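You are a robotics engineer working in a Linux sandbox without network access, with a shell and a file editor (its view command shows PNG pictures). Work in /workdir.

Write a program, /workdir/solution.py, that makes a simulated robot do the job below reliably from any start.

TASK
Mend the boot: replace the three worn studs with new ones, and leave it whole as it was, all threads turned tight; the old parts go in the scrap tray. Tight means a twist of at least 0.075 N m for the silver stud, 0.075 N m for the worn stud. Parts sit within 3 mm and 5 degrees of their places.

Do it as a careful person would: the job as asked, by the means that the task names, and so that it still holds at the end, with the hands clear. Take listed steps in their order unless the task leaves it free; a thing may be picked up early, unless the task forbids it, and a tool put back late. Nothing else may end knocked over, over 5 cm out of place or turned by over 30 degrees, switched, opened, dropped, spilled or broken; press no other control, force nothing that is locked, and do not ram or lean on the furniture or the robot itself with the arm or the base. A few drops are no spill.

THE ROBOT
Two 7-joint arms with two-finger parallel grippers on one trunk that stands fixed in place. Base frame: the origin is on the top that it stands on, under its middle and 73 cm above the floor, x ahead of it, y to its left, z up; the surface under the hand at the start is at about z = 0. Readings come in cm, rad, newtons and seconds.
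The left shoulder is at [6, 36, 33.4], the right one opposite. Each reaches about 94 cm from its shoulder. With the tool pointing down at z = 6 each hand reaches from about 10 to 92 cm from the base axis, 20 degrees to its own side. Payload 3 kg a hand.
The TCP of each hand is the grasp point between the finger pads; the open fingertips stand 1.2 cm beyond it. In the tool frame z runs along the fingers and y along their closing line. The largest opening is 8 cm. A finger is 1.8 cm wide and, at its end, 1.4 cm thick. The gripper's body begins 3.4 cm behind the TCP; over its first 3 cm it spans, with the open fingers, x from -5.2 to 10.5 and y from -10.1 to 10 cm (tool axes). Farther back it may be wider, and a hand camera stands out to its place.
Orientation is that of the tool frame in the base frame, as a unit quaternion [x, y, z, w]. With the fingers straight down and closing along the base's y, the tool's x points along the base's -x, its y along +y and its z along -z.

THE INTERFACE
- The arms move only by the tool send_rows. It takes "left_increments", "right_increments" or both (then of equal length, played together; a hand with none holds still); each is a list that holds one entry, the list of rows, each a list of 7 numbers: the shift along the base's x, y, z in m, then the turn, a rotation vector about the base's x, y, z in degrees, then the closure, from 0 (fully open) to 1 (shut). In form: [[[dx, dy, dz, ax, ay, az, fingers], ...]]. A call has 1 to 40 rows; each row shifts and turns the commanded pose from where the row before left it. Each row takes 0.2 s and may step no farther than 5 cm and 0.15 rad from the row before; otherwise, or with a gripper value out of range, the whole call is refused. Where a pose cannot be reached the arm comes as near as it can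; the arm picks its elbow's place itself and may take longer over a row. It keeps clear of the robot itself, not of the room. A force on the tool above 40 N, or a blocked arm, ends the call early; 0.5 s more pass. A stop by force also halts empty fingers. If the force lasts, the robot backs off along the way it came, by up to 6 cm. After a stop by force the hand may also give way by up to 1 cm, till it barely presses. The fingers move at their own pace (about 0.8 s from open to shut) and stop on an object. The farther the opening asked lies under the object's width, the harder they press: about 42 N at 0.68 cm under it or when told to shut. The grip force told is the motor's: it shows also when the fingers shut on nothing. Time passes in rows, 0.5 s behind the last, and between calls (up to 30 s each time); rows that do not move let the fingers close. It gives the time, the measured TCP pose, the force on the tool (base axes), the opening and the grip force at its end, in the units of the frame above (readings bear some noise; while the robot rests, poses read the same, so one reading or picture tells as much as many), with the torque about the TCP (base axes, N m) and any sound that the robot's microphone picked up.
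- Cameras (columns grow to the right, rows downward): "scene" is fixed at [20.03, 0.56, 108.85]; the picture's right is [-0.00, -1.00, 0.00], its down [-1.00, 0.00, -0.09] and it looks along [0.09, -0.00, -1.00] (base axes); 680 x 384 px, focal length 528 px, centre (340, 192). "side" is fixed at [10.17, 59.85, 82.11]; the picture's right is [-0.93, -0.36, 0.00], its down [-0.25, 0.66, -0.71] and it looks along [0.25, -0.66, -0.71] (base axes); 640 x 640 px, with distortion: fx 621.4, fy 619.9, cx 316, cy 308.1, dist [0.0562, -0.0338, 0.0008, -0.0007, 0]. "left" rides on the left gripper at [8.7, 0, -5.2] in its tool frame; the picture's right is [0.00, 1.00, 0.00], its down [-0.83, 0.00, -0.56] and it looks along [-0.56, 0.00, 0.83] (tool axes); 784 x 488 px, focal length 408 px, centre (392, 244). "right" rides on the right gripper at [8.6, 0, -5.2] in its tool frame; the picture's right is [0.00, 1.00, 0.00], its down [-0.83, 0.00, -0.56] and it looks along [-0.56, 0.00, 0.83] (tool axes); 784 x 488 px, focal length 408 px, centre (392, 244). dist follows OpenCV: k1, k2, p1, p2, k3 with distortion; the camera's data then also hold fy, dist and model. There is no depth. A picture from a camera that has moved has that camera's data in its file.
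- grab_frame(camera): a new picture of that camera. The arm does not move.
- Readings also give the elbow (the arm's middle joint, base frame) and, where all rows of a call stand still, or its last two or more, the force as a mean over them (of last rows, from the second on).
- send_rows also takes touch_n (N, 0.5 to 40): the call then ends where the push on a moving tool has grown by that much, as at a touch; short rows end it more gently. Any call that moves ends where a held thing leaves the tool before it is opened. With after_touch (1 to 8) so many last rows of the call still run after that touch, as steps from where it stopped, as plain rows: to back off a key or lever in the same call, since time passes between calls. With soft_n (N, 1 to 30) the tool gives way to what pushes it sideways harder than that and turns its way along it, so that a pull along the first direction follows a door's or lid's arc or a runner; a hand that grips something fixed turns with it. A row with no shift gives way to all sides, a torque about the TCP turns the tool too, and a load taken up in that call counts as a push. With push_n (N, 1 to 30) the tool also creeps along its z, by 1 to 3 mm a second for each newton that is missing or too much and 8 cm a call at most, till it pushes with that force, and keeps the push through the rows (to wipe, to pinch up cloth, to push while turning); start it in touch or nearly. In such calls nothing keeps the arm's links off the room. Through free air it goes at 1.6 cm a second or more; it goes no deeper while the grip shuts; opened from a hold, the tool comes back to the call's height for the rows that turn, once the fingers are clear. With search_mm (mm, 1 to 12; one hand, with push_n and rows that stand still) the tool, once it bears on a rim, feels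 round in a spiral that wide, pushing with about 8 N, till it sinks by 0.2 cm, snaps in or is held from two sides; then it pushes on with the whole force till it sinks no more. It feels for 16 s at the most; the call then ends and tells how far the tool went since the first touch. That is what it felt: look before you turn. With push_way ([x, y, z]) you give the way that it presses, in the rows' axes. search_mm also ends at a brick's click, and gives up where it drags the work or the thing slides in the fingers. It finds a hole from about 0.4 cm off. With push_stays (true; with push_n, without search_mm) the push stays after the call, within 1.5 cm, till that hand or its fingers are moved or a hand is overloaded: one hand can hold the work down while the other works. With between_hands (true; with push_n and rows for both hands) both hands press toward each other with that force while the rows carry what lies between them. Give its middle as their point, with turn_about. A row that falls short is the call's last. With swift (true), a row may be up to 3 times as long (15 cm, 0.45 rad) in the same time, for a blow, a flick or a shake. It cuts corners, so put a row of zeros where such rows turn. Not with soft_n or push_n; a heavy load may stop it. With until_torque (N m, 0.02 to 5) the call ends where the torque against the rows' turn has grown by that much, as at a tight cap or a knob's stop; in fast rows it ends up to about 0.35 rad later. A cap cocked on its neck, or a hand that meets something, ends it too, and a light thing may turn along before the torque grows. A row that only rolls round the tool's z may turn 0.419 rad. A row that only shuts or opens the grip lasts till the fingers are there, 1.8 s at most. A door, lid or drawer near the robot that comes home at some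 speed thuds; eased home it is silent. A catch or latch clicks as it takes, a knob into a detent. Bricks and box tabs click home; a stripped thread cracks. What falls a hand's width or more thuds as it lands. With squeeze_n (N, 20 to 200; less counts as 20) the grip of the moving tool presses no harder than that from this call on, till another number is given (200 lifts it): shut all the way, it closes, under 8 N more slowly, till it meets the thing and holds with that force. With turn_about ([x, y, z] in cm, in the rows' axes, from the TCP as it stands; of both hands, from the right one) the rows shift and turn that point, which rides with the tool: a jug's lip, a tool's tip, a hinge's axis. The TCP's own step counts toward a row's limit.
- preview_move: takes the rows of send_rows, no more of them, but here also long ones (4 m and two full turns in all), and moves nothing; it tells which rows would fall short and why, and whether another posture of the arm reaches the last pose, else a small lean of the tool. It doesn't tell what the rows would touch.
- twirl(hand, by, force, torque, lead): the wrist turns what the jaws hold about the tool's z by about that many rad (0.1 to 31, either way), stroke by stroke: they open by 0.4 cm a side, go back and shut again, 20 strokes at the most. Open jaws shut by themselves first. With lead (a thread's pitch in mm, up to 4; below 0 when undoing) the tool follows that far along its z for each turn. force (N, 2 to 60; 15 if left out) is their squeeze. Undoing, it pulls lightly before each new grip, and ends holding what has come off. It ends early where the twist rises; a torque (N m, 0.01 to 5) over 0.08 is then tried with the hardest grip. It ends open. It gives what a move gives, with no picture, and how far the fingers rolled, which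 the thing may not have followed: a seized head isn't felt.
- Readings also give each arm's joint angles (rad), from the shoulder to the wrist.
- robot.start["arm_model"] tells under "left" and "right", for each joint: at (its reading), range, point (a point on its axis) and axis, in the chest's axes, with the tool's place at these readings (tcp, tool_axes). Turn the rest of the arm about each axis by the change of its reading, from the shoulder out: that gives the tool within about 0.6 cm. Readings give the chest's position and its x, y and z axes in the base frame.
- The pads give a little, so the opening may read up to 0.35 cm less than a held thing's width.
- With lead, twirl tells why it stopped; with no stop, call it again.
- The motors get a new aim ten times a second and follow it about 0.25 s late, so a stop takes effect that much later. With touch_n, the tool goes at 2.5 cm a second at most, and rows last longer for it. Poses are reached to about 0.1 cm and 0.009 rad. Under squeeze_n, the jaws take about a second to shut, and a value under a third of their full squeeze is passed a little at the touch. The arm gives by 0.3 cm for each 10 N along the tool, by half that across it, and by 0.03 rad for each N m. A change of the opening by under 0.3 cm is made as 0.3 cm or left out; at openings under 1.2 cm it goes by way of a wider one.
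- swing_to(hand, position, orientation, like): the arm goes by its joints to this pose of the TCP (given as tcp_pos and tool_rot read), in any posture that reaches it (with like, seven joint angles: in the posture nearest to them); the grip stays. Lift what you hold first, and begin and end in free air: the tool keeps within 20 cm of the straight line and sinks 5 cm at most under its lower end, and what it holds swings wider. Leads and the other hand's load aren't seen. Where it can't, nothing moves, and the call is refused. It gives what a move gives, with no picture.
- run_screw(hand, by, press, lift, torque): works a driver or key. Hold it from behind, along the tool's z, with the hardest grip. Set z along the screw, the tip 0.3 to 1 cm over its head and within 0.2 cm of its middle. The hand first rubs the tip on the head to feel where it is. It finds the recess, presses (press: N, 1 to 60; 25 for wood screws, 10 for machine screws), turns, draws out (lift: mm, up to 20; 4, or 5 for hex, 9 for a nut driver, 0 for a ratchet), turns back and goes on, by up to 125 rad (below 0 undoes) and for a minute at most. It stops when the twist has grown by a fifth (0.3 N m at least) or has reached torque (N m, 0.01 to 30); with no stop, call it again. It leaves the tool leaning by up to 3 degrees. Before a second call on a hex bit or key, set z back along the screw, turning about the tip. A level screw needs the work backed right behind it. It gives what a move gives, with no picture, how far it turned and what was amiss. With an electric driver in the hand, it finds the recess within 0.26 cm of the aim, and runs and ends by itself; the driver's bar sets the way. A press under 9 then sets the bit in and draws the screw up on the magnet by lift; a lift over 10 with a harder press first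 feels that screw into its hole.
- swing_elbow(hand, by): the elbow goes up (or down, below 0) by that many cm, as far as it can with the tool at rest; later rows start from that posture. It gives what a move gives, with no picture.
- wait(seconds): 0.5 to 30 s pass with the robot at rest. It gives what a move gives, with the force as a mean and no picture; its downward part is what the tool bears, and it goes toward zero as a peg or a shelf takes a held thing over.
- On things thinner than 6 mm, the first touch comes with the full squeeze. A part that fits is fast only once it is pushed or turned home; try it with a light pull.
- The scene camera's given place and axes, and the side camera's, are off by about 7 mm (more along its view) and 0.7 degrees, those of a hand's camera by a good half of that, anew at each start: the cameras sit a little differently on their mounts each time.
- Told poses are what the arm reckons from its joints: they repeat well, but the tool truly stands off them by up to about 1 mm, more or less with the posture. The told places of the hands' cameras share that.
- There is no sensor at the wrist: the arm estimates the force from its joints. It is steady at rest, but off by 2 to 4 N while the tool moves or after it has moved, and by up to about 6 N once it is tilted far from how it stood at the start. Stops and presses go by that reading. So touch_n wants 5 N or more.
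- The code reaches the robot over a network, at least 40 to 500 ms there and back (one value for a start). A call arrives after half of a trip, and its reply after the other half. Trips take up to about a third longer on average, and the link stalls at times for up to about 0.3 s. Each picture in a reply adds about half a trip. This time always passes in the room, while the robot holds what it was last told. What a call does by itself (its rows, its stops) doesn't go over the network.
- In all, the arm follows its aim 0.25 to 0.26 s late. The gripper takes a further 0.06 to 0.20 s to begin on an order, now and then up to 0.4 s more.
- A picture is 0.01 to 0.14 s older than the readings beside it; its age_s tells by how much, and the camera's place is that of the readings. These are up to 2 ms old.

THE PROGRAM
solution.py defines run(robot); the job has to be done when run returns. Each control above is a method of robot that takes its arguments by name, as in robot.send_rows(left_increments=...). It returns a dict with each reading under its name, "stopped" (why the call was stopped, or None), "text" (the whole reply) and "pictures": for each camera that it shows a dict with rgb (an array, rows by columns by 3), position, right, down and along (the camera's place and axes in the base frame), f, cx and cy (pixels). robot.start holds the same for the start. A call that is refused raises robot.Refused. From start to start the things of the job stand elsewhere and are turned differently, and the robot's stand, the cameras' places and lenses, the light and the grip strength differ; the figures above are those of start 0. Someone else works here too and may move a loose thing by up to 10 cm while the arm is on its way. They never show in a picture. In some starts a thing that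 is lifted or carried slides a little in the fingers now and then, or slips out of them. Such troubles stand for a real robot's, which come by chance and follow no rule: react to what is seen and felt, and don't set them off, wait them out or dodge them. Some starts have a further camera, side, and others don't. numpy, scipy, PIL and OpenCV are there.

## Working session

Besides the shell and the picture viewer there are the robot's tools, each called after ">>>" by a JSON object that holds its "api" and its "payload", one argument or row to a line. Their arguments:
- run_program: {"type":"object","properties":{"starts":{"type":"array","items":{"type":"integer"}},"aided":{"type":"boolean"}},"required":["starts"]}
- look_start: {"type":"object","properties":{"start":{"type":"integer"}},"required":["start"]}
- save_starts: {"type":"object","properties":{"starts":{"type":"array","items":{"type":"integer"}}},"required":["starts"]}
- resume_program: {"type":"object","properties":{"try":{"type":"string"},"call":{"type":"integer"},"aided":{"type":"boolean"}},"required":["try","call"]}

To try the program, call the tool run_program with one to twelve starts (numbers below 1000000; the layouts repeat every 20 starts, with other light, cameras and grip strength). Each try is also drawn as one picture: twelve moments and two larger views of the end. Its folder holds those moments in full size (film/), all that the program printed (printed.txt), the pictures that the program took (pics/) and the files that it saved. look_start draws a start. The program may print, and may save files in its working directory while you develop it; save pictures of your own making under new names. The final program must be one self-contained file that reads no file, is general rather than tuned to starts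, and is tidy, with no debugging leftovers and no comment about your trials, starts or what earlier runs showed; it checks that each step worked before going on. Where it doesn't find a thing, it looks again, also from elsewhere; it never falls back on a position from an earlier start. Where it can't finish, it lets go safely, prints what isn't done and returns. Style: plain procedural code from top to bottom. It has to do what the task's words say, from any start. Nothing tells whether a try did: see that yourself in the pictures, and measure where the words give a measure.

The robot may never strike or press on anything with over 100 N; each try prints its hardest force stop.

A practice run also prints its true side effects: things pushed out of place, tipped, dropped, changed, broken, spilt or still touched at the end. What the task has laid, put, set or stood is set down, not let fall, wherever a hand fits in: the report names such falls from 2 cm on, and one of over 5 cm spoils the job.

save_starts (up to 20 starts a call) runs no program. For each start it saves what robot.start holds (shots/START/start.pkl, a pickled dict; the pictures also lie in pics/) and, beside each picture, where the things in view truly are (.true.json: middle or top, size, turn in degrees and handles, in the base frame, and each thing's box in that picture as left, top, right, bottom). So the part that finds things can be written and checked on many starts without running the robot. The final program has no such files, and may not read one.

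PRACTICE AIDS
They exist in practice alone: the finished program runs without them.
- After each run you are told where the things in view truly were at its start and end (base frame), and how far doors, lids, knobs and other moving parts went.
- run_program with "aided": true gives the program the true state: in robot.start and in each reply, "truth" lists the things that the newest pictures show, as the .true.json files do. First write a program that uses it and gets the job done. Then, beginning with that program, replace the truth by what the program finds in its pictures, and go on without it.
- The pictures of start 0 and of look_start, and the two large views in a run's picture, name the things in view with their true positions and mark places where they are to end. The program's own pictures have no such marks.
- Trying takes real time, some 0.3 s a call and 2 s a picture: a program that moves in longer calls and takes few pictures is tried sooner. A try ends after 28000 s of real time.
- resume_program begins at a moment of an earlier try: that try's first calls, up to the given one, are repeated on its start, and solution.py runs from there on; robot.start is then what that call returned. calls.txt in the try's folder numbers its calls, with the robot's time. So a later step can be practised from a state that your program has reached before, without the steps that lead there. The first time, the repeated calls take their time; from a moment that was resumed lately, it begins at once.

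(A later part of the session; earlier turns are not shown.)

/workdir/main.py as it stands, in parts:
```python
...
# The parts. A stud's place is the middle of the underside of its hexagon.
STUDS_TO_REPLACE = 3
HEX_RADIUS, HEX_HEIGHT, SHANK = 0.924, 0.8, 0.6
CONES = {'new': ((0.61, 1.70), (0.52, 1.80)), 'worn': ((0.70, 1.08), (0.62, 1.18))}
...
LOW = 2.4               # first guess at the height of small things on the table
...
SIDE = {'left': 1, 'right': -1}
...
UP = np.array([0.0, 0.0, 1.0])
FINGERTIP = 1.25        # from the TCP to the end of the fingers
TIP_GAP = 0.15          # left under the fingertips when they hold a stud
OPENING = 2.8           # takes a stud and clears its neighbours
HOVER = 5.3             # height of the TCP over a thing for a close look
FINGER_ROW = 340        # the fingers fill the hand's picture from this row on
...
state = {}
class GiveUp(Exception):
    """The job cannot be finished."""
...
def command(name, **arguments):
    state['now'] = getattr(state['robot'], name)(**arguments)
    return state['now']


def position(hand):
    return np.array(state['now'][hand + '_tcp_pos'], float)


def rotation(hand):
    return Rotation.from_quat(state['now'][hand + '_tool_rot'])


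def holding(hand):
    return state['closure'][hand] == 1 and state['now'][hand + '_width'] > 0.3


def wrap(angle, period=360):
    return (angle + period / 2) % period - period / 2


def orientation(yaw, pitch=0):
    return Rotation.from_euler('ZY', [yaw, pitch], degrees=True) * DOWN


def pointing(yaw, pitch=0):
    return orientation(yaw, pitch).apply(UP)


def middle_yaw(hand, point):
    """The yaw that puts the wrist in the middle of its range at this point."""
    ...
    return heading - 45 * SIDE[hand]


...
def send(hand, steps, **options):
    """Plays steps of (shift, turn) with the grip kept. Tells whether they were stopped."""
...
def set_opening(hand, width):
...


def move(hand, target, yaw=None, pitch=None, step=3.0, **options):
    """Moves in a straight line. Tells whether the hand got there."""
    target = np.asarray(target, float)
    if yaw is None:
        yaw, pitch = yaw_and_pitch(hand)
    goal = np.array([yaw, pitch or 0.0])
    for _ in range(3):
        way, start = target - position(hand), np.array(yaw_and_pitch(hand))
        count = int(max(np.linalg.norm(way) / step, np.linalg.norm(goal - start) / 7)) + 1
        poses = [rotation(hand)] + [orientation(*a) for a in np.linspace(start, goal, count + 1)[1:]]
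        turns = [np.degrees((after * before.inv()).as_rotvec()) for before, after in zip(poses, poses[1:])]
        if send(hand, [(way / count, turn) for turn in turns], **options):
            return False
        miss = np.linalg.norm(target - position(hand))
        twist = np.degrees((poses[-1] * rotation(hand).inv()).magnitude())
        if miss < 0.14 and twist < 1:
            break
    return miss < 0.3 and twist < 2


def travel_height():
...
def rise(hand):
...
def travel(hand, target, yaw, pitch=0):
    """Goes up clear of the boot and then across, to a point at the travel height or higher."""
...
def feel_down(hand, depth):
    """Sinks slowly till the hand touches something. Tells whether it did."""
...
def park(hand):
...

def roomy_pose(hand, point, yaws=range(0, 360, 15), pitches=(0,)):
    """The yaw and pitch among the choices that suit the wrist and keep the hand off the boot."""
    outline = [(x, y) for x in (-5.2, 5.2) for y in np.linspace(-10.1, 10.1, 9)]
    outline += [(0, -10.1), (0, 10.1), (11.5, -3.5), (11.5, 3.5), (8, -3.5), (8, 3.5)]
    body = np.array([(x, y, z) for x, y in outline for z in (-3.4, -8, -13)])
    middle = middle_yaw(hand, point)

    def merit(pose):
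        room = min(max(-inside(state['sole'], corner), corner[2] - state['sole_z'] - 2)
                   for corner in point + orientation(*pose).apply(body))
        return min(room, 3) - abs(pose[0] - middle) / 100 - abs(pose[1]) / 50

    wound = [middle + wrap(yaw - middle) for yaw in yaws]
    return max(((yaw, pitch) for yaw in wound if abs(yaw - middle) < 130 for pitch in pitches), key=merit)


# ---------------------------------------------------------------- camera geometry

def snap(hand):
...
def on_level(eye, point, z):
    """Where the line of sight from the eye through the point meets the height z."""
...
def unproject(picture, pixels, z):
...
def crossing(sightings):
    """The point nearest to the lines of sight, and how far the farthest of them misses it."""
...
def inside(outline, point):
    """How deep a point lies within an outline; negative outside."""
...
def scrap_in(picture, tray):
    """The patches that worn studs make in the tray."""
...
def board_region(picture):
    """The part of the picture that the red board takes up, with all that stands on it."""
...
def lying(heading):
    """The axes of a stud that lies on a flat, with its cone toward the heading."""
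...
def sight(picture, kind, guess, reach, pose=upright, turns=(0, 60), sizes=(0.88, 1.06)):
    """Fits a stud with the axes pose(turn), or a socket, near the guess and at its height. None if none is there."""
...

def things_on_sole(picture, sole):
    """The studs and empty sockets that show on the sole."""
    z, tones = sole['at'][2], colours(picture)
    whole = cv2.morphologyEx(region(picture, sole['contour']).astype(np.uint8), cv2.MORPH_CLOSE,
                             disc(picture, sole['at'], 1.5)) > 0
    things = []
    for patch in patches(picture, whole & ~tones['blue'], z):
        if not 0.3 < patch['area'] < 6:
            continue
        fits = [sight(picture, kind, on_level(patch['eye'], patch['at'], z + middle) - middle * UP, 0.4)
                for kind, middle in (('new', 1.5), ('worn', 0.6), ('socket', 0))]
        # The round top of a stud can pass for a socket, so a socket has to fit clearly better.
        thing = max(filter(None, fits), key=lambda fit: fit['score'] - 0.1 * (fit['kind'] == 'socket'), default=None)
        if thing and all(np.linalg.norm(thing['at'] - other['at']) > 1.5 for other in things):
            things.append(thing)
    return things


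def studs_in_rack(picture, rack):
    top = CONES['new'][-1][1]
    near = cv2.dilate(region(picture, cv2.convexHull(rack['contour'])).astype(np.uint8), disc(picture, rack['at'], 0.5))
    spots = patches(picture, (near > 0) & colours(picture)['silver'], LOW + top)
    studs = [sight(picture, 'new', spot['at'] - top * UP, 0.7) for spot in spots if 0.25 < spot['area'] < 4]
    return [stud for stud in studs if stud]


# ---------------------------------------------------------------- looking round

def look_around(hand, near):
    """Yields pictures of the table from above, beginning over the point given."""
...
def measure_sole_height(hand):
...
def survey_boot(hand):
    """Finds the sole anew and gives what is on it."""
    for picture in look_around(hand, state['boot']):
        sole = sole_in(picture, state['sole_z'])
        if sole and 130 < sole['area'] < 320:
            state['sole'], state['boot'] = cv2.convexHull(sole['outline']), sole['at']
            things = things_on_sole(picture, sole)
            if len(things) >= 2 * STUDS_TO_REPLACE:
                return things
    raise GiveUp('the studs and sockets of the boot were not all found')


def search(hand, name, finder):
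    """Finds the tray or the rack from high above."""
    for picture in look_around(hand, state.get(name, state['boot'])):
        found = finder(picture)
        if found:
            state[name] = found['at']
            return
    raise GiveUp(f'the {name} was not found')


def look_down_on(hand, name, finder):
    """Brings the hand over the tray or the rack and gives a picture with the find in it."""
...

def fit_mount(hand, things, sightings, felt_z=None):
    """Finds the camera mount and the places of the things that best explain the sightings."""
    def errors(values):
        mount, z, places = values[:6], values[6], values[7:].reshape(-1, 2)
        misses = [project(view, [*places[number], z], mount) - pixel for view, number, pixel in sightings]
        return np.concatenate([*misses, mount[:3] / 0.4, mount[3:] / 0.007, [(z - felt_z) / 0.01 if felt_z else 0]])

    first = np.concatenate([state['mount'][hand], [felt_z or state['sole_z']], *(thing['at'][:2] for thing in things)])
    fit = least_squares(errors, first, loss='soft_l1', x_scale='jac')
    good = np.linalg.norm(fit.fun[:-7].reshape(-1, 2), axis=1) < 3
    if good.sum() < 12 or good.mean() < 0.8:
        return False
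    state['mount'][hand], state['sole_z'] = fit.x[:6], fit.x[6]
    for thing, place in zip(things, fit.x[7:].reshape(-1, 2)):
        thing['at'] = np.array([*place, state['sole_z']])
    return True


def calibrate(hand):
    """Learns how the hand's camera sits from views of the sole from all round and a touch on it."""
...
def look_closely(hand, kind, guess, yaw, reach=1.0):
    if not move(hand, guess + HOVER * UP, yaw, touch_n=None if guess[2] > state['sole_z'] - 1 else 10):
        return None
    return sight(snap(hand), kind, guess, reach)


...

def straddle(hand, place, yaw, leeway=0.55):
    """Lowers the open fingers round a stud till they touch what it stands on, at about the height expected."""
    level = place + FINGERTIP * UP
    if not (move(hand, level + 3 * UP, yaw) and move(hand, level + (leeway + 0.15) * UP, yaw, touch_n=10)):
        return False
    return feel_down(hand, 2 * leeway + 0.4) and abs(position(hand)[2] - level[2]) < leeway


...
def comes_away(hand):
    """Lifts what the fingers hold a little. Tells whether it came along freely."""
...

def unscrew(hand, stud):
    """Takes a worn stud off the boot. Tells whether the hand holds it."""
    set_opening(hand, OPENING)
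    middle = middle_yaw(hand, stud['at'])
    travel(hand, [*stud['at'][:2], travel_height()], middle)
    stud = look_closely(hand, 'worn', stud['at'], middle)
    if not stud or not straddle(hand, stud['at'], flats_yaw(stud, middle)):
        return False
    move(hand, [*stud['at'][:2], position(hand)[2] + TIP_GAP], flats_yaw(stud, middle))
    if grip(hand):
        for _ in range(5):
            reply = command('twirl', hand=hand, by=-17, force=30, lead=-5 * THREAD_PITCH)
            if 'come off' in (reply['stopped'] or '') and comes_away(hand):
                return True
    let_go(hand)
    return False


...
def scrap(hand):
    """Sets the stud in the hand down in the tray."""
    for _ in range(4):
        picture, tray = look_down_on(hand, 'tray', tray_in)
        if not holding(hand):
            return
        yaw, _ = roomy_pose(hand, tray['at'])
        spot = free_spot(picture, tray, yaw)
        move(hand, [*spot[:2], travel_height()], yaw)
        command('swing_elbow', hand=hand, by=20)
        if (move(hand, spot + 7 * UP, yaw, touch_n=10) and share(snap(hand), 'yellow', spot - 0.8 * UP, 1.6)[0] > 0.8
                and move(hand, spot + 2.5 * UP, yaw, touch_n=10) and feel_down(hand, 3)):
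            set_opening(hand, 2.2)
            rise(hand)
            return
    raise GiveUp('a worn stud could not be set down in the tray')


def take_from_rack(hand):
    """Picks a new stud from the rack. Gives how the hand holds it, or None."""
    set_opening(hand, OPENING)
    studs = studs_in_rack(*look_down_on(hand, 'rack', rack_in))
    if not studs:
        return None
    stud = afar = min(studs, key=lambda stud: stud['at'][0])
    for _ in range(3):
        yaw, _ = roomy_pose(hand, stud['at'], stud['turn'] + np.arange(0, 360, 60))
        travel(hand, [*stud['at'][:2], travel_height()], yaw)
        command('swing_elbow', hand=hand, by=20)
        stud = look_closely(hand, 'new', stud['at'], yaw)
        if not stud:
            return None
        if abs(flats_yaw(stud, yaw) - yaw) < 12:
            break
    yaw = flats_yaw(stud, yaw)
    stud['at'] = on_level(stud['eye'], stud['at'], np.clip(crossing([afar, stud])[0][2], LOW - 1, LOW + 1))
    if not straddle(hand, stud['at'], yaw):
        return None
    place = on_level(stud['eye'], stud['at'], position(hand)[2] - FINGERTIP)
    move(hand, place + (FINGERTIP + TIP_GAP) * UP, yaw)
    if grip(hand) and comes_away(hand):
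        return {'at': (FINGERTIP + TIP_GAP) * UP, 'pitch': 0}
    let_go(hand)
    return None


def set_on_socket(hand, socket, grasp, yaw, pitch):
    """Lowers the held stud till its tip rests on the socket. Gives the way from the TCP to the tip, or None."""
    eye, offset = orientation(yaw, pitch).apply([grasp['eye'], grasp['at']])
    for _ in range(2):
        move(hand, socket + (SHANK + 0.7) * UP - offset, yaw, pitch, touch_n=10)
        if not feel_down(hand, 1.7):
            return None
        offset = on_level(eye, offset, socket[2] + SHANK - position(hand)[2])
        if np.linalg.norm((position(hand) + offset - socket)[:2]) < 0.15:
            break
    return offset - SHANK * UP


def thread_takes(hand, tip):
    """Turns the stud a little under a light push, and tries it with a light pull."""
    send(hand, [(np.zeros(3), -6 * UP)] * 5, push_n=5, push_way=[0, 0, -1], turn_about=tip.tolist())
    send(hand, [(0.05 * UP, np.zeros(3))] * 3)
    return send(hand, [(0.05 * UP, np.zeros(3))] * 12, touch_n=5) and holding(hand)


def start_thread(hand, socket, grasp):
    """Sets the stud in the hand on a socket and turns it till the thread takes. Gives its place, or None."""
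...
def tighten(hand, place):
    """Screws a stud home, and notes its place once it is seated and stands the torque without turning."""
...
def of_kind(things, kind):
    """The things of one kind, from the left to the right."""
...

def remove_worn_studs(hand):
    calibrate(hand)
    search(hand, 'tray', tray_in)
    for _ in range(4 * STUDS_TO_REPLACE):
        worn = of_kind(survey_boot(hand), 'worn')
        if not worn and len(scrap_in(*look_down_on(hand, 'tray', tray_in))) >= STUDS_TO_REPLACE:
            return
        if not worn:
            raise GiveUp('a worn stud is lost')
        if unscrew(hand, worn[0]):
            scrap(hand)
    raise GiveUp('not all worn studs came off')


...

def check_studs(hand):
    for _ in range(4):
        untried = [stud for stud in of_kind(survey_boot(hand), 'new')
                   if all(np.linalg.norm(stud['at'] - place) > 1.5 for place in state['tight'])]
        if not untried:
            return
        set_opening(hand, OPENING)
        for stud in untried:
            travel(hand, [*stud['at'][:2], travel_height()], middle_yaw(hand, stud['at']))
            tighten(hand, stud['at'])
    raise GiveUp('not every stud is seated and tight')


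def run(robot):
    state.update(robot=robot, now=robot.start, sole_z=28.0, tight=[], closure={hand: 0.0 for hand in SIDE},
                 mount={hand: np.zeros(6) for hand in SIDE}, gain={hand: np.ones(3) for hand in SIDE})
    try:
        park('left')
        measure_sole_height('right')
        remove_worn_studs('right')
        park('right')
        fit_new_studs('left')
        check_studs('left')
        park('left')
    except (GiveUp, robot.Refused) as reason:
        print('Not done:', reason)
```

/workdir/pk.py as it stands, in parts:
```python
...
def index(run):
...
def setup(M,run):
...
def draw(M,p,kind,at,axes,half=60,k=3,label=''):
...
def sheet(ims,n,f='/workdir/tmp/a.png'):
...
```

View /workdir/start0/pics/000_side.png

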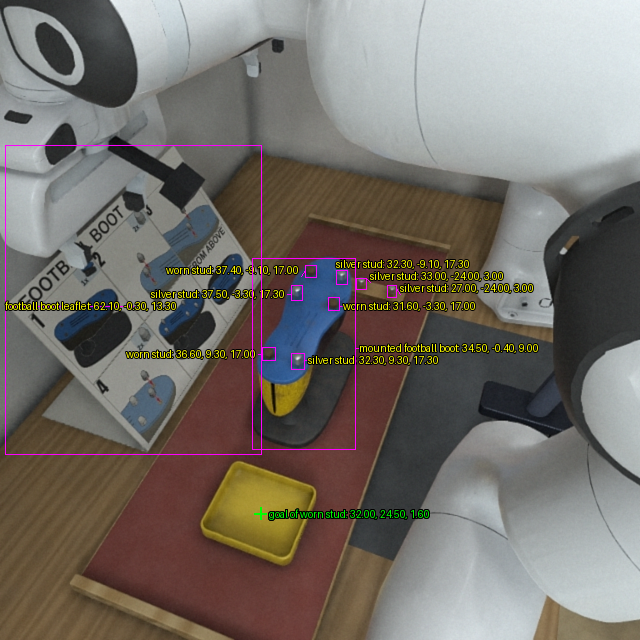

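```bash
cd /workdir && cp main.py tmp/main_v3.py && cat > tmp/edit1.py <<'EOF'
import re
s = open('main.py').read()
def rep(a, b, n=1):
    global s
    assert s.count(a) == n, (s.count(a), a)
    s = s.replace(a, b)
def cut(start, end, new):
    global s
    i = s.index(start); j = s.index(end, i)
    s = s[:i] + new + s[j:]

rep("STUDS_TO_REPLACE = 3\n", "STUD_COUNT, STUDS_TO_REPLACE = 6, 3\n")
rep("""HOVER = 5.3 """, """LEANS = (0, -12, -24, 15, 30)   # pitches at which the hand clears a flat surface
END_ON = -50            # a pitch that is possible only at the edge of the sole
HOVER = 5.3 """)

rep('''def holding(hand):''', '''def load(hand):
    return np.linalg.norm(state['now'][hand + '_wrist_force'])


def holding(hand):''')
rep("""    goal = np.array([yaw, pitch or 0.0])
""", """    goal, most_load = np.array([yaw, pitch or 0.0]), load(hand) + 7
""")
rep("if miss < 0.14 and twist < 1:", "if miss < 0.14 and twist < 1 or load(hand) > most_load:")

cut("def roomy_pose(", "# ---------------------------------------------------------------- camera geometry", '''def hand_room(point, yaw, pitch):
    """How far the body of the hand stays from the boot in this pose."""
    outline = [(x, y) for x in (-5.2, 5.2) for y in np.linspace(-10.1, 10.1, 9)]
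    outline += [(0, -10.1), (0, 10.1), (11.5, -3.5), (11.5, 3.5), (8, -3.5), (8, 3.5)]
    body = point + orientation(yaw, pitch).apply([(x, y, z) for x, y in outline for z in (-3.4, -8, -13)])
    return min(max(-inside(state['sole'], corner), corner[2] - state['sole_z'] - 2) for corner in body)


def roomy_pose(hand, point, yaws=range(0, 360, 15), pitches=(0,)):
    """The yaw and pitch among the choices that suit the wrist and keep the hand off the boot."""
    middle = middle_yaw(hand, point)
    wound = [middle + wrap(yaw - middle) for yaw in yaws]
    return max(((yaw, pitch) for yaw in wound if abs(yaw - middle) < 130 for pitch in pitches), default=None,
               key=lambda pose: min(hand_room(point, *pose), 3) - abs(pose[0] - middle) / 100 - abs(pose[1]) / 50)


''')

rep('''def things_on_sole(''', '''def sight_loose(picture, kind, spot, reach, raised=SHANK):
    """Fits a stud that lies near a spot on the ground, or stands there with its hexagon raised this far."""
    stands = sight(picture, kind, spot + raised * UP, reach)
    lies = sight(picture, kind, spot + HEX_RADIUS * np.cos(np.pi / 6) * UP, reach + 0.6, lying, (0, 360))
    if lies and (not stands or lies['score'] > stands['score']):
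        return dict(lies, lies=True, raised=raised, ground=spot[2])
    return stands and dict(stands, lies=False, raised=raised, ground=spot[2])


def things_on_sole(''')
rep('''    return [stud for stud in studs if stud]

''', '''    return [dict(stud, lies=False, raised=0, ground=LOW) for stud in studs if stud]


def settled_studs():
    """The places of the studs that are on the boot or in the rack."""
    return [thing['at'] for thing in state['seats'] + state['racked'] if thing['kind'] != 'socket']


def odd_spots(picture):
    """The pixels where small things stand out, on the board and on the robot's side of it."""
    smooth = cv2.GaussianBlur(picture['rgb'], (0, 0), 1.0)
    contrast = np.linalg.norm(np.log((smooth + 20.0) / (cv2.medianBlur(smooth, 45) + 20.0)), axis=2)
    oddness = cv2.GaussianBlur(np.minimum(contrast, 0.6), (0, 0), 4)
    near = np.maximum.accumulate(board_region(picture)[::-1])[::-1]
    return np.argwhere(near & (oddness == cv2.dilate(oddness, np.ones((17, 17)))) & (oddness > 0.3))[:, ::-1]


def strays_in(picture, kind):
    """The studs of this kind that seem to lie about, the likeliest first."""
    strays = []
    for pixel in odd_spots(picture):
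        spot = unproject(picture, pixel, state['sole_z'] + 0.8)
        if inside(state['sole'], spot) < -0.5:
            spot = unproject(picture, pixel, LOW)
        scrapped = kind == 'worn' and inside(state['outlines']['tray'], spot) > 0
        if not scrapped and all(np.linalg.norm(spot - 0.8 * UP - place) > 1.5 for place in settled_studs()):
            strays.append(sight_loose(picture, kind, spot - 0.8 * UP, 0.6))
    return sorted(filter(None, strays), key=lambda stray: -stray['score'])

''')

rep('''            if len(things) >= 2 * STUDS_TO_REPLACE:
                return things
''', '''            if len(things) > STUD_COUNT and state['seats']:
                things = [min(things, key=lambda thing: np.linalg.norm(thing['at'] - seat['at']))
                          for seat in state['seats']]
            if len(things) >= STUD_COUNT:
                state['seats'] = things
                return things
''')
rep('''            state[name] = found['at']
            return picture, found''', '''            state[name], state['outlines'][name] = found['at'], cv2.convexHull(found['outline'])
            return picture, found''')
rep('''def fit_mount(''', '''def look_for_strays(hand, kind):
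    """Yields what may be studs that slipped from the fingers."""
    for picture in look_around(hand, state['boot']):
        yield from strays_in(picture, kind)[:2]


def fit_mount(''')
rep('''    if not move(hand, guess + HOVER * UP, yaw, touch_n=None if guess[2] > state['sole_z'] - 1 else 10):
        return None
    return sight(snap(hand), kind, guess, reach)
''', '''    return sight(snap(hand), kind, guess, reach) if move(hand, guess + HOVER * UP, yaw) else None
''')

cut("def straddle(", "def unscrew(", '''def finger_depth(pitch):
    """How far the fingers reach below the TCP."""
    return FINGERTIP * np.cos(np.radians(pitch)) + 0.9 * abs(np.sin(np.radians(pitch)))


def straddle(hand, place, yaw, leeway=0.55, pitch=0):
    """Lowers the open fingers round a stud till they touch what it stands on, at about the height expected."""
    level = place + finger_depth(pitch) * UP
    return (move(hand, level + 3 * UP, yaw, pitch) and move(hand, level + (leeway + 0.15) * UP, yaw, pitch, touch_n=10)
            and feel_down(hand, 2 * leeway + 0.4) and abs(position(hand)[2] - level[2]) < leeway)


def grip(hand, widest=1.9):
    """Shuts the fingers. Tells whether they hold something as wide as a stud."""
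    set_opening(hand, 0)
    return 1.3 < state['now'][hand + '_width'] < widest


def let_go(hand):
    set_opening(hand, OPENING)
    rise(hand)


def resists(hand, force=10):
    """Pulls on what the fingers hold. Tells whether it stays where it is."""
    return send(hand, [(0.05 * UP, np.zeros(3))] * 16, touch_n=force) and holding(hand)


''')
rep('''"""Takes a worn stud off the boot. Tells whether the hand holds it."""''', '''"""Takes a worn stud off the boot. Tells whether it came off."""''')
rep("and comes_away(hand):\n                return True", "and not resists(hand):\n                return True")
rep('''"""Sets the stud in the hand down in the tray."""''', '''"""Sets the stud in the hand down in the tray. Tells whether it got there."""''')
rep('''        if not holding(hand):
            return
        yaw, _ = roomy_pose(hand, tray['at'])''', '''        if not holding(hand):
            return False
        yaw, _ = roomy_pose(hand, tray['at'])''')
rep('''touch_n=10) and feel_down(hand, 3)):
            set_opening(hand, 2.2)
            rise(hand)
            return
''', '''touch_n=10) and feel_down(hand, 3) and holding(hand)):
            set_opening(hand, state['now'][hand + '_width'] + 0.75)
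            rise(hand)
            return True
''')

cut("def take_from_rack(", "def set_on_socket(", '''def finger_room(stud, yaw):
    """How far the open fingers round a stud come down from other studs, from the rack and from the tray."""
    tips = stud['at'] + np.outer([-2.3, 2.3], orientation(yaw).as_matrix()[:, 1])
    others = [place for place in settled_studs() if np.linalg.norm(place - stud['at']) > 1.5]
    edges = [outline for outline in state['outlines'].values() if inside(outline, stud['at']) < 0]
    return min([np.linalg.norm(tip - place) - HEX_RADIUS for place in others for tip in tips]
               + [-inside(outline, tip) for outline in edges for tip in tips]) - 0.8


def picking_pose(hand, stud):
    """The yaw and pitch for taking a loose stud: square to it and straight down where there is room for that."""
    for step, pitches in ((180 if stud['lies'] else 60, [0]), (15, LEANS)):
        yaws = [yaw for yaw in stud['turn'] + np.arange(0, 360, step) if finger_room(stud, yaw) > 0]
        pose = roomy_pose(hand, stud['at'], yaws, pitches)
        if pose and hand_room(stud['at'] + UP, *pose) > 0.7:
            return pose
    return None


def lift(hand, stud, yaw, pitch):
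    """Feels for the ground beside a loose stud and takes it by its hexagon. Gives how the hand took it, or None."""
    axis = (lying if stud['lies'] else upright)(stud['turn'])[:, 2]
    aside = (HEX_HEIGHT / 2 * axis - pointing(yaw, pitch)) * [1, 1, 0]
    set_opening(hand, OPENING + 0.5 * stud['lies'])
    if straddle(hand, aside + [*stud['at'][:2], stud['ground']], yaw, 1.0, pitch):
        touch = position(hand)[2]
        place = on_level(stud['eye'], stud['at'], stud['at'][2] - stud['ground'] + touch - finger_depth(pitch))
        move(hand, aside + [*place[:2], touch + TIP_GAP + (0 if stud['lies'] else stud['raised'])], yaw, pitch)
        offset, axis = rotation(hand).inv().apply([place - position(hand), axis])
        if grip(hand, 2.6) and not resists(hand):
            return {'at': offset * [1, 0, 1], 'pitch': np.degrees(np.arctan2(axis[0], -axis[2]))}
    let_go(hand)
    return None


def pick_up(hand, stud):
    """Takes a loose stud from above, whether it stands or lies. Gives how the hand took it, or None."""
    set_opening(hand, OPENING)
    afar, pose = stud, picking_pose(hand, stud)
    for _ in range(3):
        if not pose:
            return None
        spot = np.array([*stud['at'][:2], stud['ground']])
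        hover = stud['at'] - HOVER * pointing(*pose)
        travel(hand, [*hover[:2], travel_height()], *pose)
        command('swing_elbow', hand=hand, by=20)
        stud = move(hand, hover, *pose, touch_n=10) and sight_loose(snap(hand), stud['kind'], spot, 1.2, stud['raised'])
        if not stud:
            return None
        if stud['ground'] < state['sole_z'] - 1:
            lower = np.clip(stud['at'][2] - crossing([afar, stud])[0][2], -1.2, 1.6)
            stud.update(at=on_level(stud['eye'], stud['at'], stud['at'][2] - lower), ground=stud['ground'] - lower)
        last, pose = pose, picking_pose(hand, stud)
        if pose and np.abs(np.subtract(pose, last)).max() < 16:
            return lift(hand, stud, *pose)
    return None


def lay_down(hand, grasp):
    """Lays the stud in the hand on a bare part of the sole, its cone toward the robot. Gives the spot and the yaw."""
    outline = state['sole'][:, 0]
    across = np.linalg.svd(outline - outline.mean(0))[2][1]
    facing = wrap(np.degrees(np.arctan2(across[1], across[0])), 180)
    seats = np.array([seat['at'] for seat in state['seats']])
    spot = max(((a + b) / 2 for a in seats for b in seats),
               key=lambda spot: np.linalg.norm(seats - spot, axis=1).min() + inside(state['sole'], spot))
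    middle = middle_yaw(hand, spot)
    yaw = middle + wrap(facing + 180 * (grasp['pitch'] < 0) - middle)
    travel(hand, [*spot[:2], travel_height()], yaw)
    move(hand, spot + 3.5 * UP, yaw, touch_n=10)
    feel_down(hand, 2.6)
    set_opening(hand, OPENING + 0.5)
    rise(hand)
    return spot, facing


def set_right(hand, grasp):
    """Lays the new stud in the hand down and takes it again, till it is held fit to be screwed in."""
    for _ in range(4):
        if not holding(hand):
            break
        spot, facing = lay_down(hand, grasp)
        travel(hand, spot - 8 * pointing(facing, 30), facing, 30)
        stud = sight_loose(snap(hand), 'new', spot, 1.5)
        if not stud:
            break
        yaw = wrap(stud['turn'] - 180)
        if stud['lies'] and abs(yaw - facing) < 30 and hand_room(stud['at'] + [-1.2, 0, 0.8], yaw, END_ON) > 0:
            return lift(hand, stud, yaw, END_ON) or grasp
        grasp = pick_up(hand, stud) or grasp
        if not stud['lies']:
            break
    return grasp


''')
rep('''    return send(hand, [(0.05 * UP, np.zeros(3))] * 12, touch_n=5) and holding(hand)''', '''    return resists(hand, 5)''')

cut("def remove_worn_studs(", "def check_studs(", '''def first_picked(hand, studs):
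    """Tries the studs in turn till the hand has taken one. Gives how it took it, or None."""
    return next(filter(None, (pick_up(hand, stud) for stud in studs)), None)


def scrap_count(hand):
    return sum(max(1, round(patch['area'] / 1.9 - 0.2)) for patch in scrap_in(*look_down_on(hand, 'tray', tray_in)))


def remove_worn_studs(hand):
    search(hand, 'tray', tray_in)
    astray = False
    for _ in range(4 * STUDS_TO_REPLACE):
        if astray and first_picked(hand, look_for_strays(hand, 'worn')):
            astray = not scrap(hand)
            continue
        worn = of_kind(survey_boot(hand), 'worn')
        if not worn and scrap_count(hand) >= STUDS_TO_REPLACE:
            return
        if not worn and astray:
            raise GiveUp('one of them is lost')
        astray = not worn
        if worn and unscrew(hand, worn[0]):
            worn[0]['kind'] = 'socket'
            astray = not scrap(hand)
    raise GiveUp('too many tries failed')


def take_new_stud(hand, astray):
    """Picks up a new stud, first one that has slipped from the fingers. Gives how the hand took it."""
    grasp = astray and first_picked(hand, look_for_strays(hand, 'new'))
    if not grasp:
        state['racked'] = studs_in_rack(*look_down_on(hand, 'rack', rack_in))
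        grasp = first_picked(hand, sorted(state['racked'], key=lambda stud: stud['at'][0]))
    if not grasp:
        state['racked'] = []
        grasp = first_picked(hand, look_for_strays(hand, 'new'))
    if not grasp:
        raise GiveUp('no new stud could be picked up')
    return grasp


def fit_new_studs(hand):
    search(hand, 'rack', rack_in)
    grasp = None
    for _ in range(5 * STUDS_TO_REPLACE):
        if not holding(hand):
            if not grasp and not of_kind(survey_boot(hand), 'socket'):
                return check_studs(hand)
            grasp = take_new_stud(hand, astray=bool(grasp))
        if abs(grasp['pitch']) > 55:
            grasp = set_right(hand, grasp)
            continue
        socket = of_kind(state['seats'], 'socket')[0]
        place = start_thread(hand, socket, grasp)
        if place is not None:
            socket['kind'], grasp = 'new', None
            tighten(hand, place)
        elif holding(hand) and of_kind(survey_boot(hand), 'socket'):
            grasp = set_right(hand, grasp)
    raise GiveUp('too many tries failed')


''')
i = s.index("def run(robot):")
s = s[:i] + '''def withdraw(hand):
    if holding(hand) and not resists(hand):
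        lay_down(hand, {'pitch': 0})
    let_go(hand)
    park(hand)


def run(robot):
    state.update(robot=robot, now=robot.start, sole_z=28.0, seats=[], racked=[], tight=[], outlines={},
                 closure={hand: 0.0 for hand in SIDE}, mount={hand: np.zeros(6) for hand in SIDE},
                 gain={hand: np.ones(3) for hand in SIDE})
    park('left')
    for hand, work, lack in (('right', remove_worn_studs, 'not all worn studs are off the boot and in the tray'),
                             ('left', fit_new_studs, 'not all sockets hold a tight new stud')):
        try:
            if 'boot' not in state:
                measure_sole_height(hand)
            calibrate(hand)
            work(hand)
        except (GiveUp, robot.Refused) as reason:
            print(f'Not done: {lack} ({reason}).')
        withdraw(hand)
'''
open('main.py', 'w').write(s)
EOF
python tmp/edit1.py && python -c "import main" && wc -l main.py && cat tmp/t5.py | head -40
```

```text
978 main.py
# offline: held fits and scrap counts on an earlier run
import sys; sys.path.insert(0,'/workdir')
import main as M, numpy as np, cv2, pk,re,json,ast,glob
from scipy.spatial.transform import Rotation as Rot
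np.set_printoptions(suppress=True,precision=2,linewidth=220)
ims=[];out=[]
cam=np.array([[0,1,0],[-0.83,0,-0.56],[-0.56,0,0.83]]); cam/=np.linalg.norm(cam,axis=1)[:,None]
for d in sorted(glob.glob(f'runs/{sys.argv[1]}_start*')):
    run=d.split('/')[1]; idx=pk.setup(M,run); counts=[]
    for l in open(f'runs/{run}/log.txt'):
        m=re.search(r'#(\d+)\s+\. (\w+) (\w) .*?\[([-\d.]+, [-\d.]+, [-\d.]+)\] F .* w ([\d.]+)',l)
        if m: tcp=np.array(m.group(4).split(','),float); w=float(m.group(5))
        m=re.search(r'#(\d+)\s+= tray_in',l)
        if m and int(m.group(1)) in idx:
            p=pk.get(run,int(m.group(1))); t=M.tray_in(p)
            counts.append(t and [round(x['area'],1) for x in M.scrap_in(p,t)])
        m=re.search(r'#(\d+)\s+= sight_held.*-> (.*)',l)
        if not m: continue
        p=pk.get(run,int(m.group(1)))
        R=Rot.from_matrix(np.array([p['right'],p['down'],p['along']]).T@cam)
        M.state['now']={'left_tcp_pos':tcp,'left_tool_rot':R.as_quat(),'left_width':w}
        r=M.sight_held('left',p,{'at':np.array([0,0,1.45]),'pitch':0})
        loc=r.get('at'); r=dict(at=tcp+R.apply(loc),turn=r['pitch'],score=0) if loc is not None else None
        print(run,m.group(1),loc,r and round(r['turn'],1),r and round(r['score'],2),'old',m.group(2))
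        at=r['at'] if r else tcp+R.apply([0,0,1.45])
        ims.append(pk.draw(M,p,'new',at,(R*Rot.from_euler('y',180-(r['turn'] if r else 0),degrees=True)).as_matrix(),half=70,k=2,label=run[4:]))
    print(run,counts)
pk.sheet(ims[::2][:12],6)
```

```bash
cd /workdir && cat > tmp/edit2.py <<'EOF'
s = open('main.py').read()
def rep(a, b, n=1):
    global s
    assert s.count(a) == n, (s.count(a), a)
    s = s.replace(a, b)
def cut(start, end, new):
    global s
    i = s.index(start); j = s.index(end, i)
    s = s[:i] + new + s[j:]

cut("def sight_loose(", "def things_on_sole(", '''def sight_loose(picture, kind, spot, reach):
    """Fits a stud near a spot on the ground: it lies there, or stands on its tip or in the rack."""
    racked = 'rack' in state['outlines'] and inside(state['outlines']['rack'], spot) > 0
    stands = sight(picture, kind, spot + (0 if racked else SHANK) * UP, reach)
    lies = sight(picture, kind, spot + HALF_WIDTH * UP, reach + 0.6, lying, (0, 360))
    if lies and (not stands or lies['score'] > stands['score']):
        return dict(lies, lies=True, ground=spot[2])
    return stands and dict(stands, lies=False, ground=spot[2])


''')
rep("HEX_RADIUS, HEX_HEIGHT, SHANK = 0.924, 0.8, 0.6", "HEX_RADIUS, HALF_WIDTH, HEX_HEIGHT, SHANK = 0.924, 0.8, 0.8, 0.6")
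rep("dict(stud, lies=False, raised=0, ground=LOW)", "dict(stud, lies=False, ground=LOW)")
cut("def strays_in(", "# ---------------------------------------------------------------- looking round", '''def strays_in(picture, kind):
    """The studs of this kind that seem to lie about, the likeliest first."""
    strays = []
    for pixel in odd_spots(picture):
        spot = unproject(picture, pixel, state['sole_z'] + HALF_WIDTH) - HALF_WIDTH * UP
        if inside(state['sole'], spot) < -0.5:
            spot = unproject(picture, pixel, LOW) - HALF_WIDTH * UP
        scrapped = kind == 'worn' and inside(state['outlines']['tray'], spot) > 0
        if not scrapped and all(np.linalg.norm(spot - place) > 1.5 for place in settled_studs()):
            strays.append(sight_loose(picture, kind, spot, 0.6))
    return sorted(filter(None, strays), key=lambda stray: -stray['score'])


''')
cut("def lift(", "def lay_down(", '''def lift(hand, stud, yaw, pitch):
    """Feels for the ground beside a loose stud and takes it by its hexagon. Gives the grasp, or None."""
    axis = (lying if stud['lies'] else upright)(stud['turn'])[:, 2]
    aside = (HEX_HEIGHT / 2 * axis - pointing(yaw, pitch)) * [1, 1, 0]
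    raised = stud['at'][2] - stud['ground']
    set_opening(hand, OPENING + 0.5 * stud['lies'])
    if straddle(hand, aside + stud['at'] - raised * UP, yaw, 1.9, pitch):
        touch = position(hand)[2]
        place = on_level(stud['eye'], stud['at'], touch - finger_depth(pitch) + raised)
        move(hand, aside + [*place[:2], touch + TIP_GAP + (0 if stud['lies'] else raised)], yaw, pitch)
        offset, axis = rotation(hand).inv().apply([place - position(hand), axis])
        slant = np.degrees(np.arctan2(axis[0], -axis[2]))
        if grip(hand, 2.6) and not resists(hand):
            return {'at': offset * [1, 0, 1], 'pitch': slant, 'usable': abs(slant) < 55}
    let_go(hand)
    return None


def pick_up(hand, stud):
    """Takes a loose stud from above, whether it stands or lies. Gives the grasp, or None."""
    set_opening(hand, OPENING)
    pose = picking_pose(hand, stud)
    for _ in range(3):
        if not pose:
            break
        hover, spot = stud['at'] - HOVER * pointing(*pose), np.array([*stud['at'][:2], stud['ground']])
        travel(hand, [*hover[:2], travel_height()], *pose)
        command('swing_elbow', hand=hand, by=20)
        stud = move(hand, hover, *pose, touch_n=10) and sight_loose(snap(hand), stud['kind'], spot, 1.2)
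        last, pose = pose, stud and picking_pose(hand, stud)
        if pose and np.abs(np.subtract(pose, last)).max() < 16:
            return lift(hand, stud, *pose)
    return None


def pick_up_one(hand, studs):
    """Tries the studs in turn till the hand has taken one. Gives the grasp, or None."""
    return next(filter(None, (pick_up(hand, stud) for stud in studs)), None)


''')
cut("def set_right(", "def set_on_socket(", '''def set_right(hand, grasp):
    """Lays the new stud in the hand down and takes it anew, till it is held fit to be screwed in."""
    for _ in range(4):
        if grasp['usable'] or not holding(hand):
            break
        spot, facing = lay_down(hand, grasp)
        travel(hand, spot - 8 * pointing(facing, 30), facing, 30)
        stud = sight_loose(snap(hand), 'new', spot, 1.5)
        if not stud:
            break
        end_on = (stud['lies'] and abs(wrap(stud['turn'] - 180 - facing)) < 25
                  and hand_room(stud['at'] - 1.4 * pointing(facing, END_ON), facing, END_ON) > 0)
        pose = (facing, END_ON) if end_on else picking_pose(hand, stud)
        grasp = pose and lift(hand, stud, *pose) or grasp
    return grasp


''')
cut("def first_picked(", "def check_studs(", '''def scrap_count(hand):
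    patches_seen = scrap_in(*look_down_on(hand, 'tray', tray_in))
    return sum(max(1, round(patch['area'] / 1.9)) for patch in patches_seen)


def scrap_stray(hand):
    """Finds a worn stud that slipped from the fingers and sets it in the tray."""
    for _ in range(3):
        if not pick_up_one(hand, look_for_strays(hand, 'worn')) or scrap(hand):
            return


def remove_worn_studs(hand):
    search(hand, 'tray', tray_in)
    for _ in range(4 * STUDS_TO_REPLACE):
        worn = of_kind(survey_boot(hand), 'worn')
        if not worn:
            return
        if unscrew(hand, worn[0]):
            worn[0]['kind'] = 'socket'
            if not scrap(hand):
                scrap_stray(hand)
    raise GiveUp('one of them does not come off')


def check_scrap(hand):
    if scrap_count(hand) < STUDS_TO_REPLACE:
        scrap_stray(hand)
        if scrap_count(hand) < STUDS_TO_REPLACE:
            raise GiveUp('one of them is lost')


def take_new_stud(hand):
    """Picks up a new stud from the rack, or else wherever it lies. Gives the grasp."""
    state['racked'] = studs_in_rack(*look_down_on(hand, 'rack', rack_in))
    grasp = pick_up_one(hand, sorted(state['racked'], key=lambda stud: stud['at'][0]))
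    if not grasp:
        state['racked'] = []
        grasp = pick_up_one(hand, look_for_strays(hand, 'new'))
    if not grasp:
        raise GiveUp('no new stud could be picked up')
    return grasp


def fit_new_studs(hand):
    search(hand, 'rack', rack_in)
    grasp = None
    for _ in range(4 * STUDS_TO_REPLACE):
        if grasp and not holding(hand):
            grasp = pick_up_one(hand, look_for_strays(hand, 'new'))
        sockets = of_kind(survey_boot(hand), 'socket')
        if not sockets:
            return
        grasp = set_right(hand, grasp or take_new_stud(hand))
        place = start_thread(hand, sockets[0], grasp) if holding(hand) and grasp['usable'] else None
        if place is None:
            grasp['usable'] = False
        else:
            sockets[0]['kind'], grasp = 'new', None
            tighten(hand, place)
    raise GiveUp('a thread does not take')


''')
i = s.index("    park('left')\n    for hand, work")
s = s[:i] + '''    park('left')
    for hand, work, check, lack in (
            ('right', remove_worn_studs, check_scrap, 'not all worn studs are off the boot and in the tray'),
            ('left', fit_new_studs, check_studs, 'not all sockets hold a tight new stud')):
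        try:
            if 'boot' not in state:
                measure_sole_height(hand)
            calibrate(hand)
            work(hand)
            check(hand)
        except (GiveUp, robot.Refused) as reason:
            print(f'Not done: {lack} ({reason}).')
        withdraw(hand)
'''
open('main.py', 'w').write(s)
EOF
python tmp/edit2.py && python -c "import main" && wc -l main.py && for r in runs/012_*; do echo -n "$r "; grep "= scrap_in" $r/log.txt | sed -E 's/.*-> //' | grep -o 'area=[0-9.]*' | tr '\n' ' ' | sed 's/area=//g'; echo; done
```

```text
980 main.py
runs/012_start22 2.64 1.27 1.78 1.74 2.64 2.28 2.16 
runs/012_start23 1.79 1.98 1.94 2.03 2.02 1.90 
runs/012_start26 1.59 1.87 1.77 1.83 1.81 1.74 
runs/012_start28 1.39 1.73 1.64 1.57 1.53 1.52 
runs/012_start29 1.85 1.89 1.83 1.99 1.97 1.97 
runs/012_start32 1.68 1.77 1.70 1.95 1.83 1.79 
runs/012_start33 1.76 1.89 1.84 2.20 2.02 1.87 
runs/012_start34 1.87 1.92 1.91 2.20 1.94 1.85 
runs/012_start35 2.16 1.97 1.94 2.23 2.14 1.90 
runs/012_start37 1.82 1.84 1.77 1.96 1.89 1.85 
runs/012_start38 1.79 1.96 1.79 2.53 2.13 1.99 
runs/012_start39 1.96 1.97 1.91 2.15 1.97 1.88 
```

```bash
cd /workdir && cat > tmp/t10.py <<'EOF'
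# offline: close looks at the rack, standing against lying; picking poses
import sys; sys.path.insert(0,'/workdir')
import main as M, numpy as np, cv2, pk,re,glob,time
from main import *
np.set_printoptions(suppress=True,precision=2,linewidth=220)
ims=[]
for d in sorted(glob.glob('runs/012_start*')):
    run=d.split('/')[1]; idx=pk.setup(M,run); out=[]
    for l in open(f'runs/{run}/log.txt'):
        m=re.search(r'#(\d+)\s+= look_closely \[left new \[([-\d. ]+)\] ([-\d.]+)\]',l)
        if not m: continue
        g=np.array(m.group(2).split(),float)
        if g[2]>5 or int(m.group(1)) not in idx: continue
        p=pk.get(run,int(m.group(1))); t=time.process_time()
        u=sight(p,'new',g,1.2); ly=sight(p,'new',g+0.8*UP,1.8,lying,(0,360))
        out.append(f"u{u['score'] if u else 0:.2f} l{ly['score'] if ly else 0:.2f}")
        if run=='012_start22' and ly: ims.append(pk.draw(M,p,'new',ly['at'],lying(ly['turn']),half=60,k=2,label=out[-1]))
    print(run,out,round(time.process_time()-t,1))
pk.sheet(ims,5)
EOF
python tmp/t10.py
```

```text
012_start22 ['u0.62 l0.47', 'u0.64 l0.44', 'u0.45 l0.52', 'u0.44 l0.60', 'u0.00 l0.55', 'u0.00 l0.56', 'u0.45 l0.60', 'u0.45 l0.59', 'u0.44 l0.58', 'u0.47 l0.59', 'u0.44 l0.58', 'u0.42 l0.60'] 5.0
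012_start23 ['u0.65 l0.50', 'u0.64 l0.46', 'u0.59 l0.43'] 4.9
012_start26 ['u0.62 l0.47', 'u0.63 l0.47', 'u0.60 l0.46', 'u0.59 l0.46'] 4.3
012_start28 ['u0.61 l0.47', 'u0.61 l0.46', 'u0.64 l0.47'] 3.9
012_start29 ['u0.60 l0.48', 'u0.64 l0.48', 'u0.60 l0.44'] 4.2
012_start32 ['u0.59 l0.47', 'u0.62 l0.44', 'u0.59 l0.43'] 4.2
012_start33 ['u0.64 l0.46', 'u0.63 l0.48', 'u0.60 l0.45'] 4.0
012_start34 ['u0.59 l0.48', 'u0.62 l0.47', 'u0.56 l0.43'] 4.6
012_start35 ['u0.61 l0.50', 'u0.65 l0.46', 'u0.58 l0.45'] 3.7
012_start37 ['u0.59 l0.48', 'u0.61 l0.48', 'u0.56 l0.45'] 4.5
012_start38 ['u0.61 l0.44', 'u0.66 l0.48', 'u0.63 l0.46'] 3.7
012_start39 ['u0.66 l0.46', 'u0.67 l0.48', 'u0.63 l0.43'] 5.0
```

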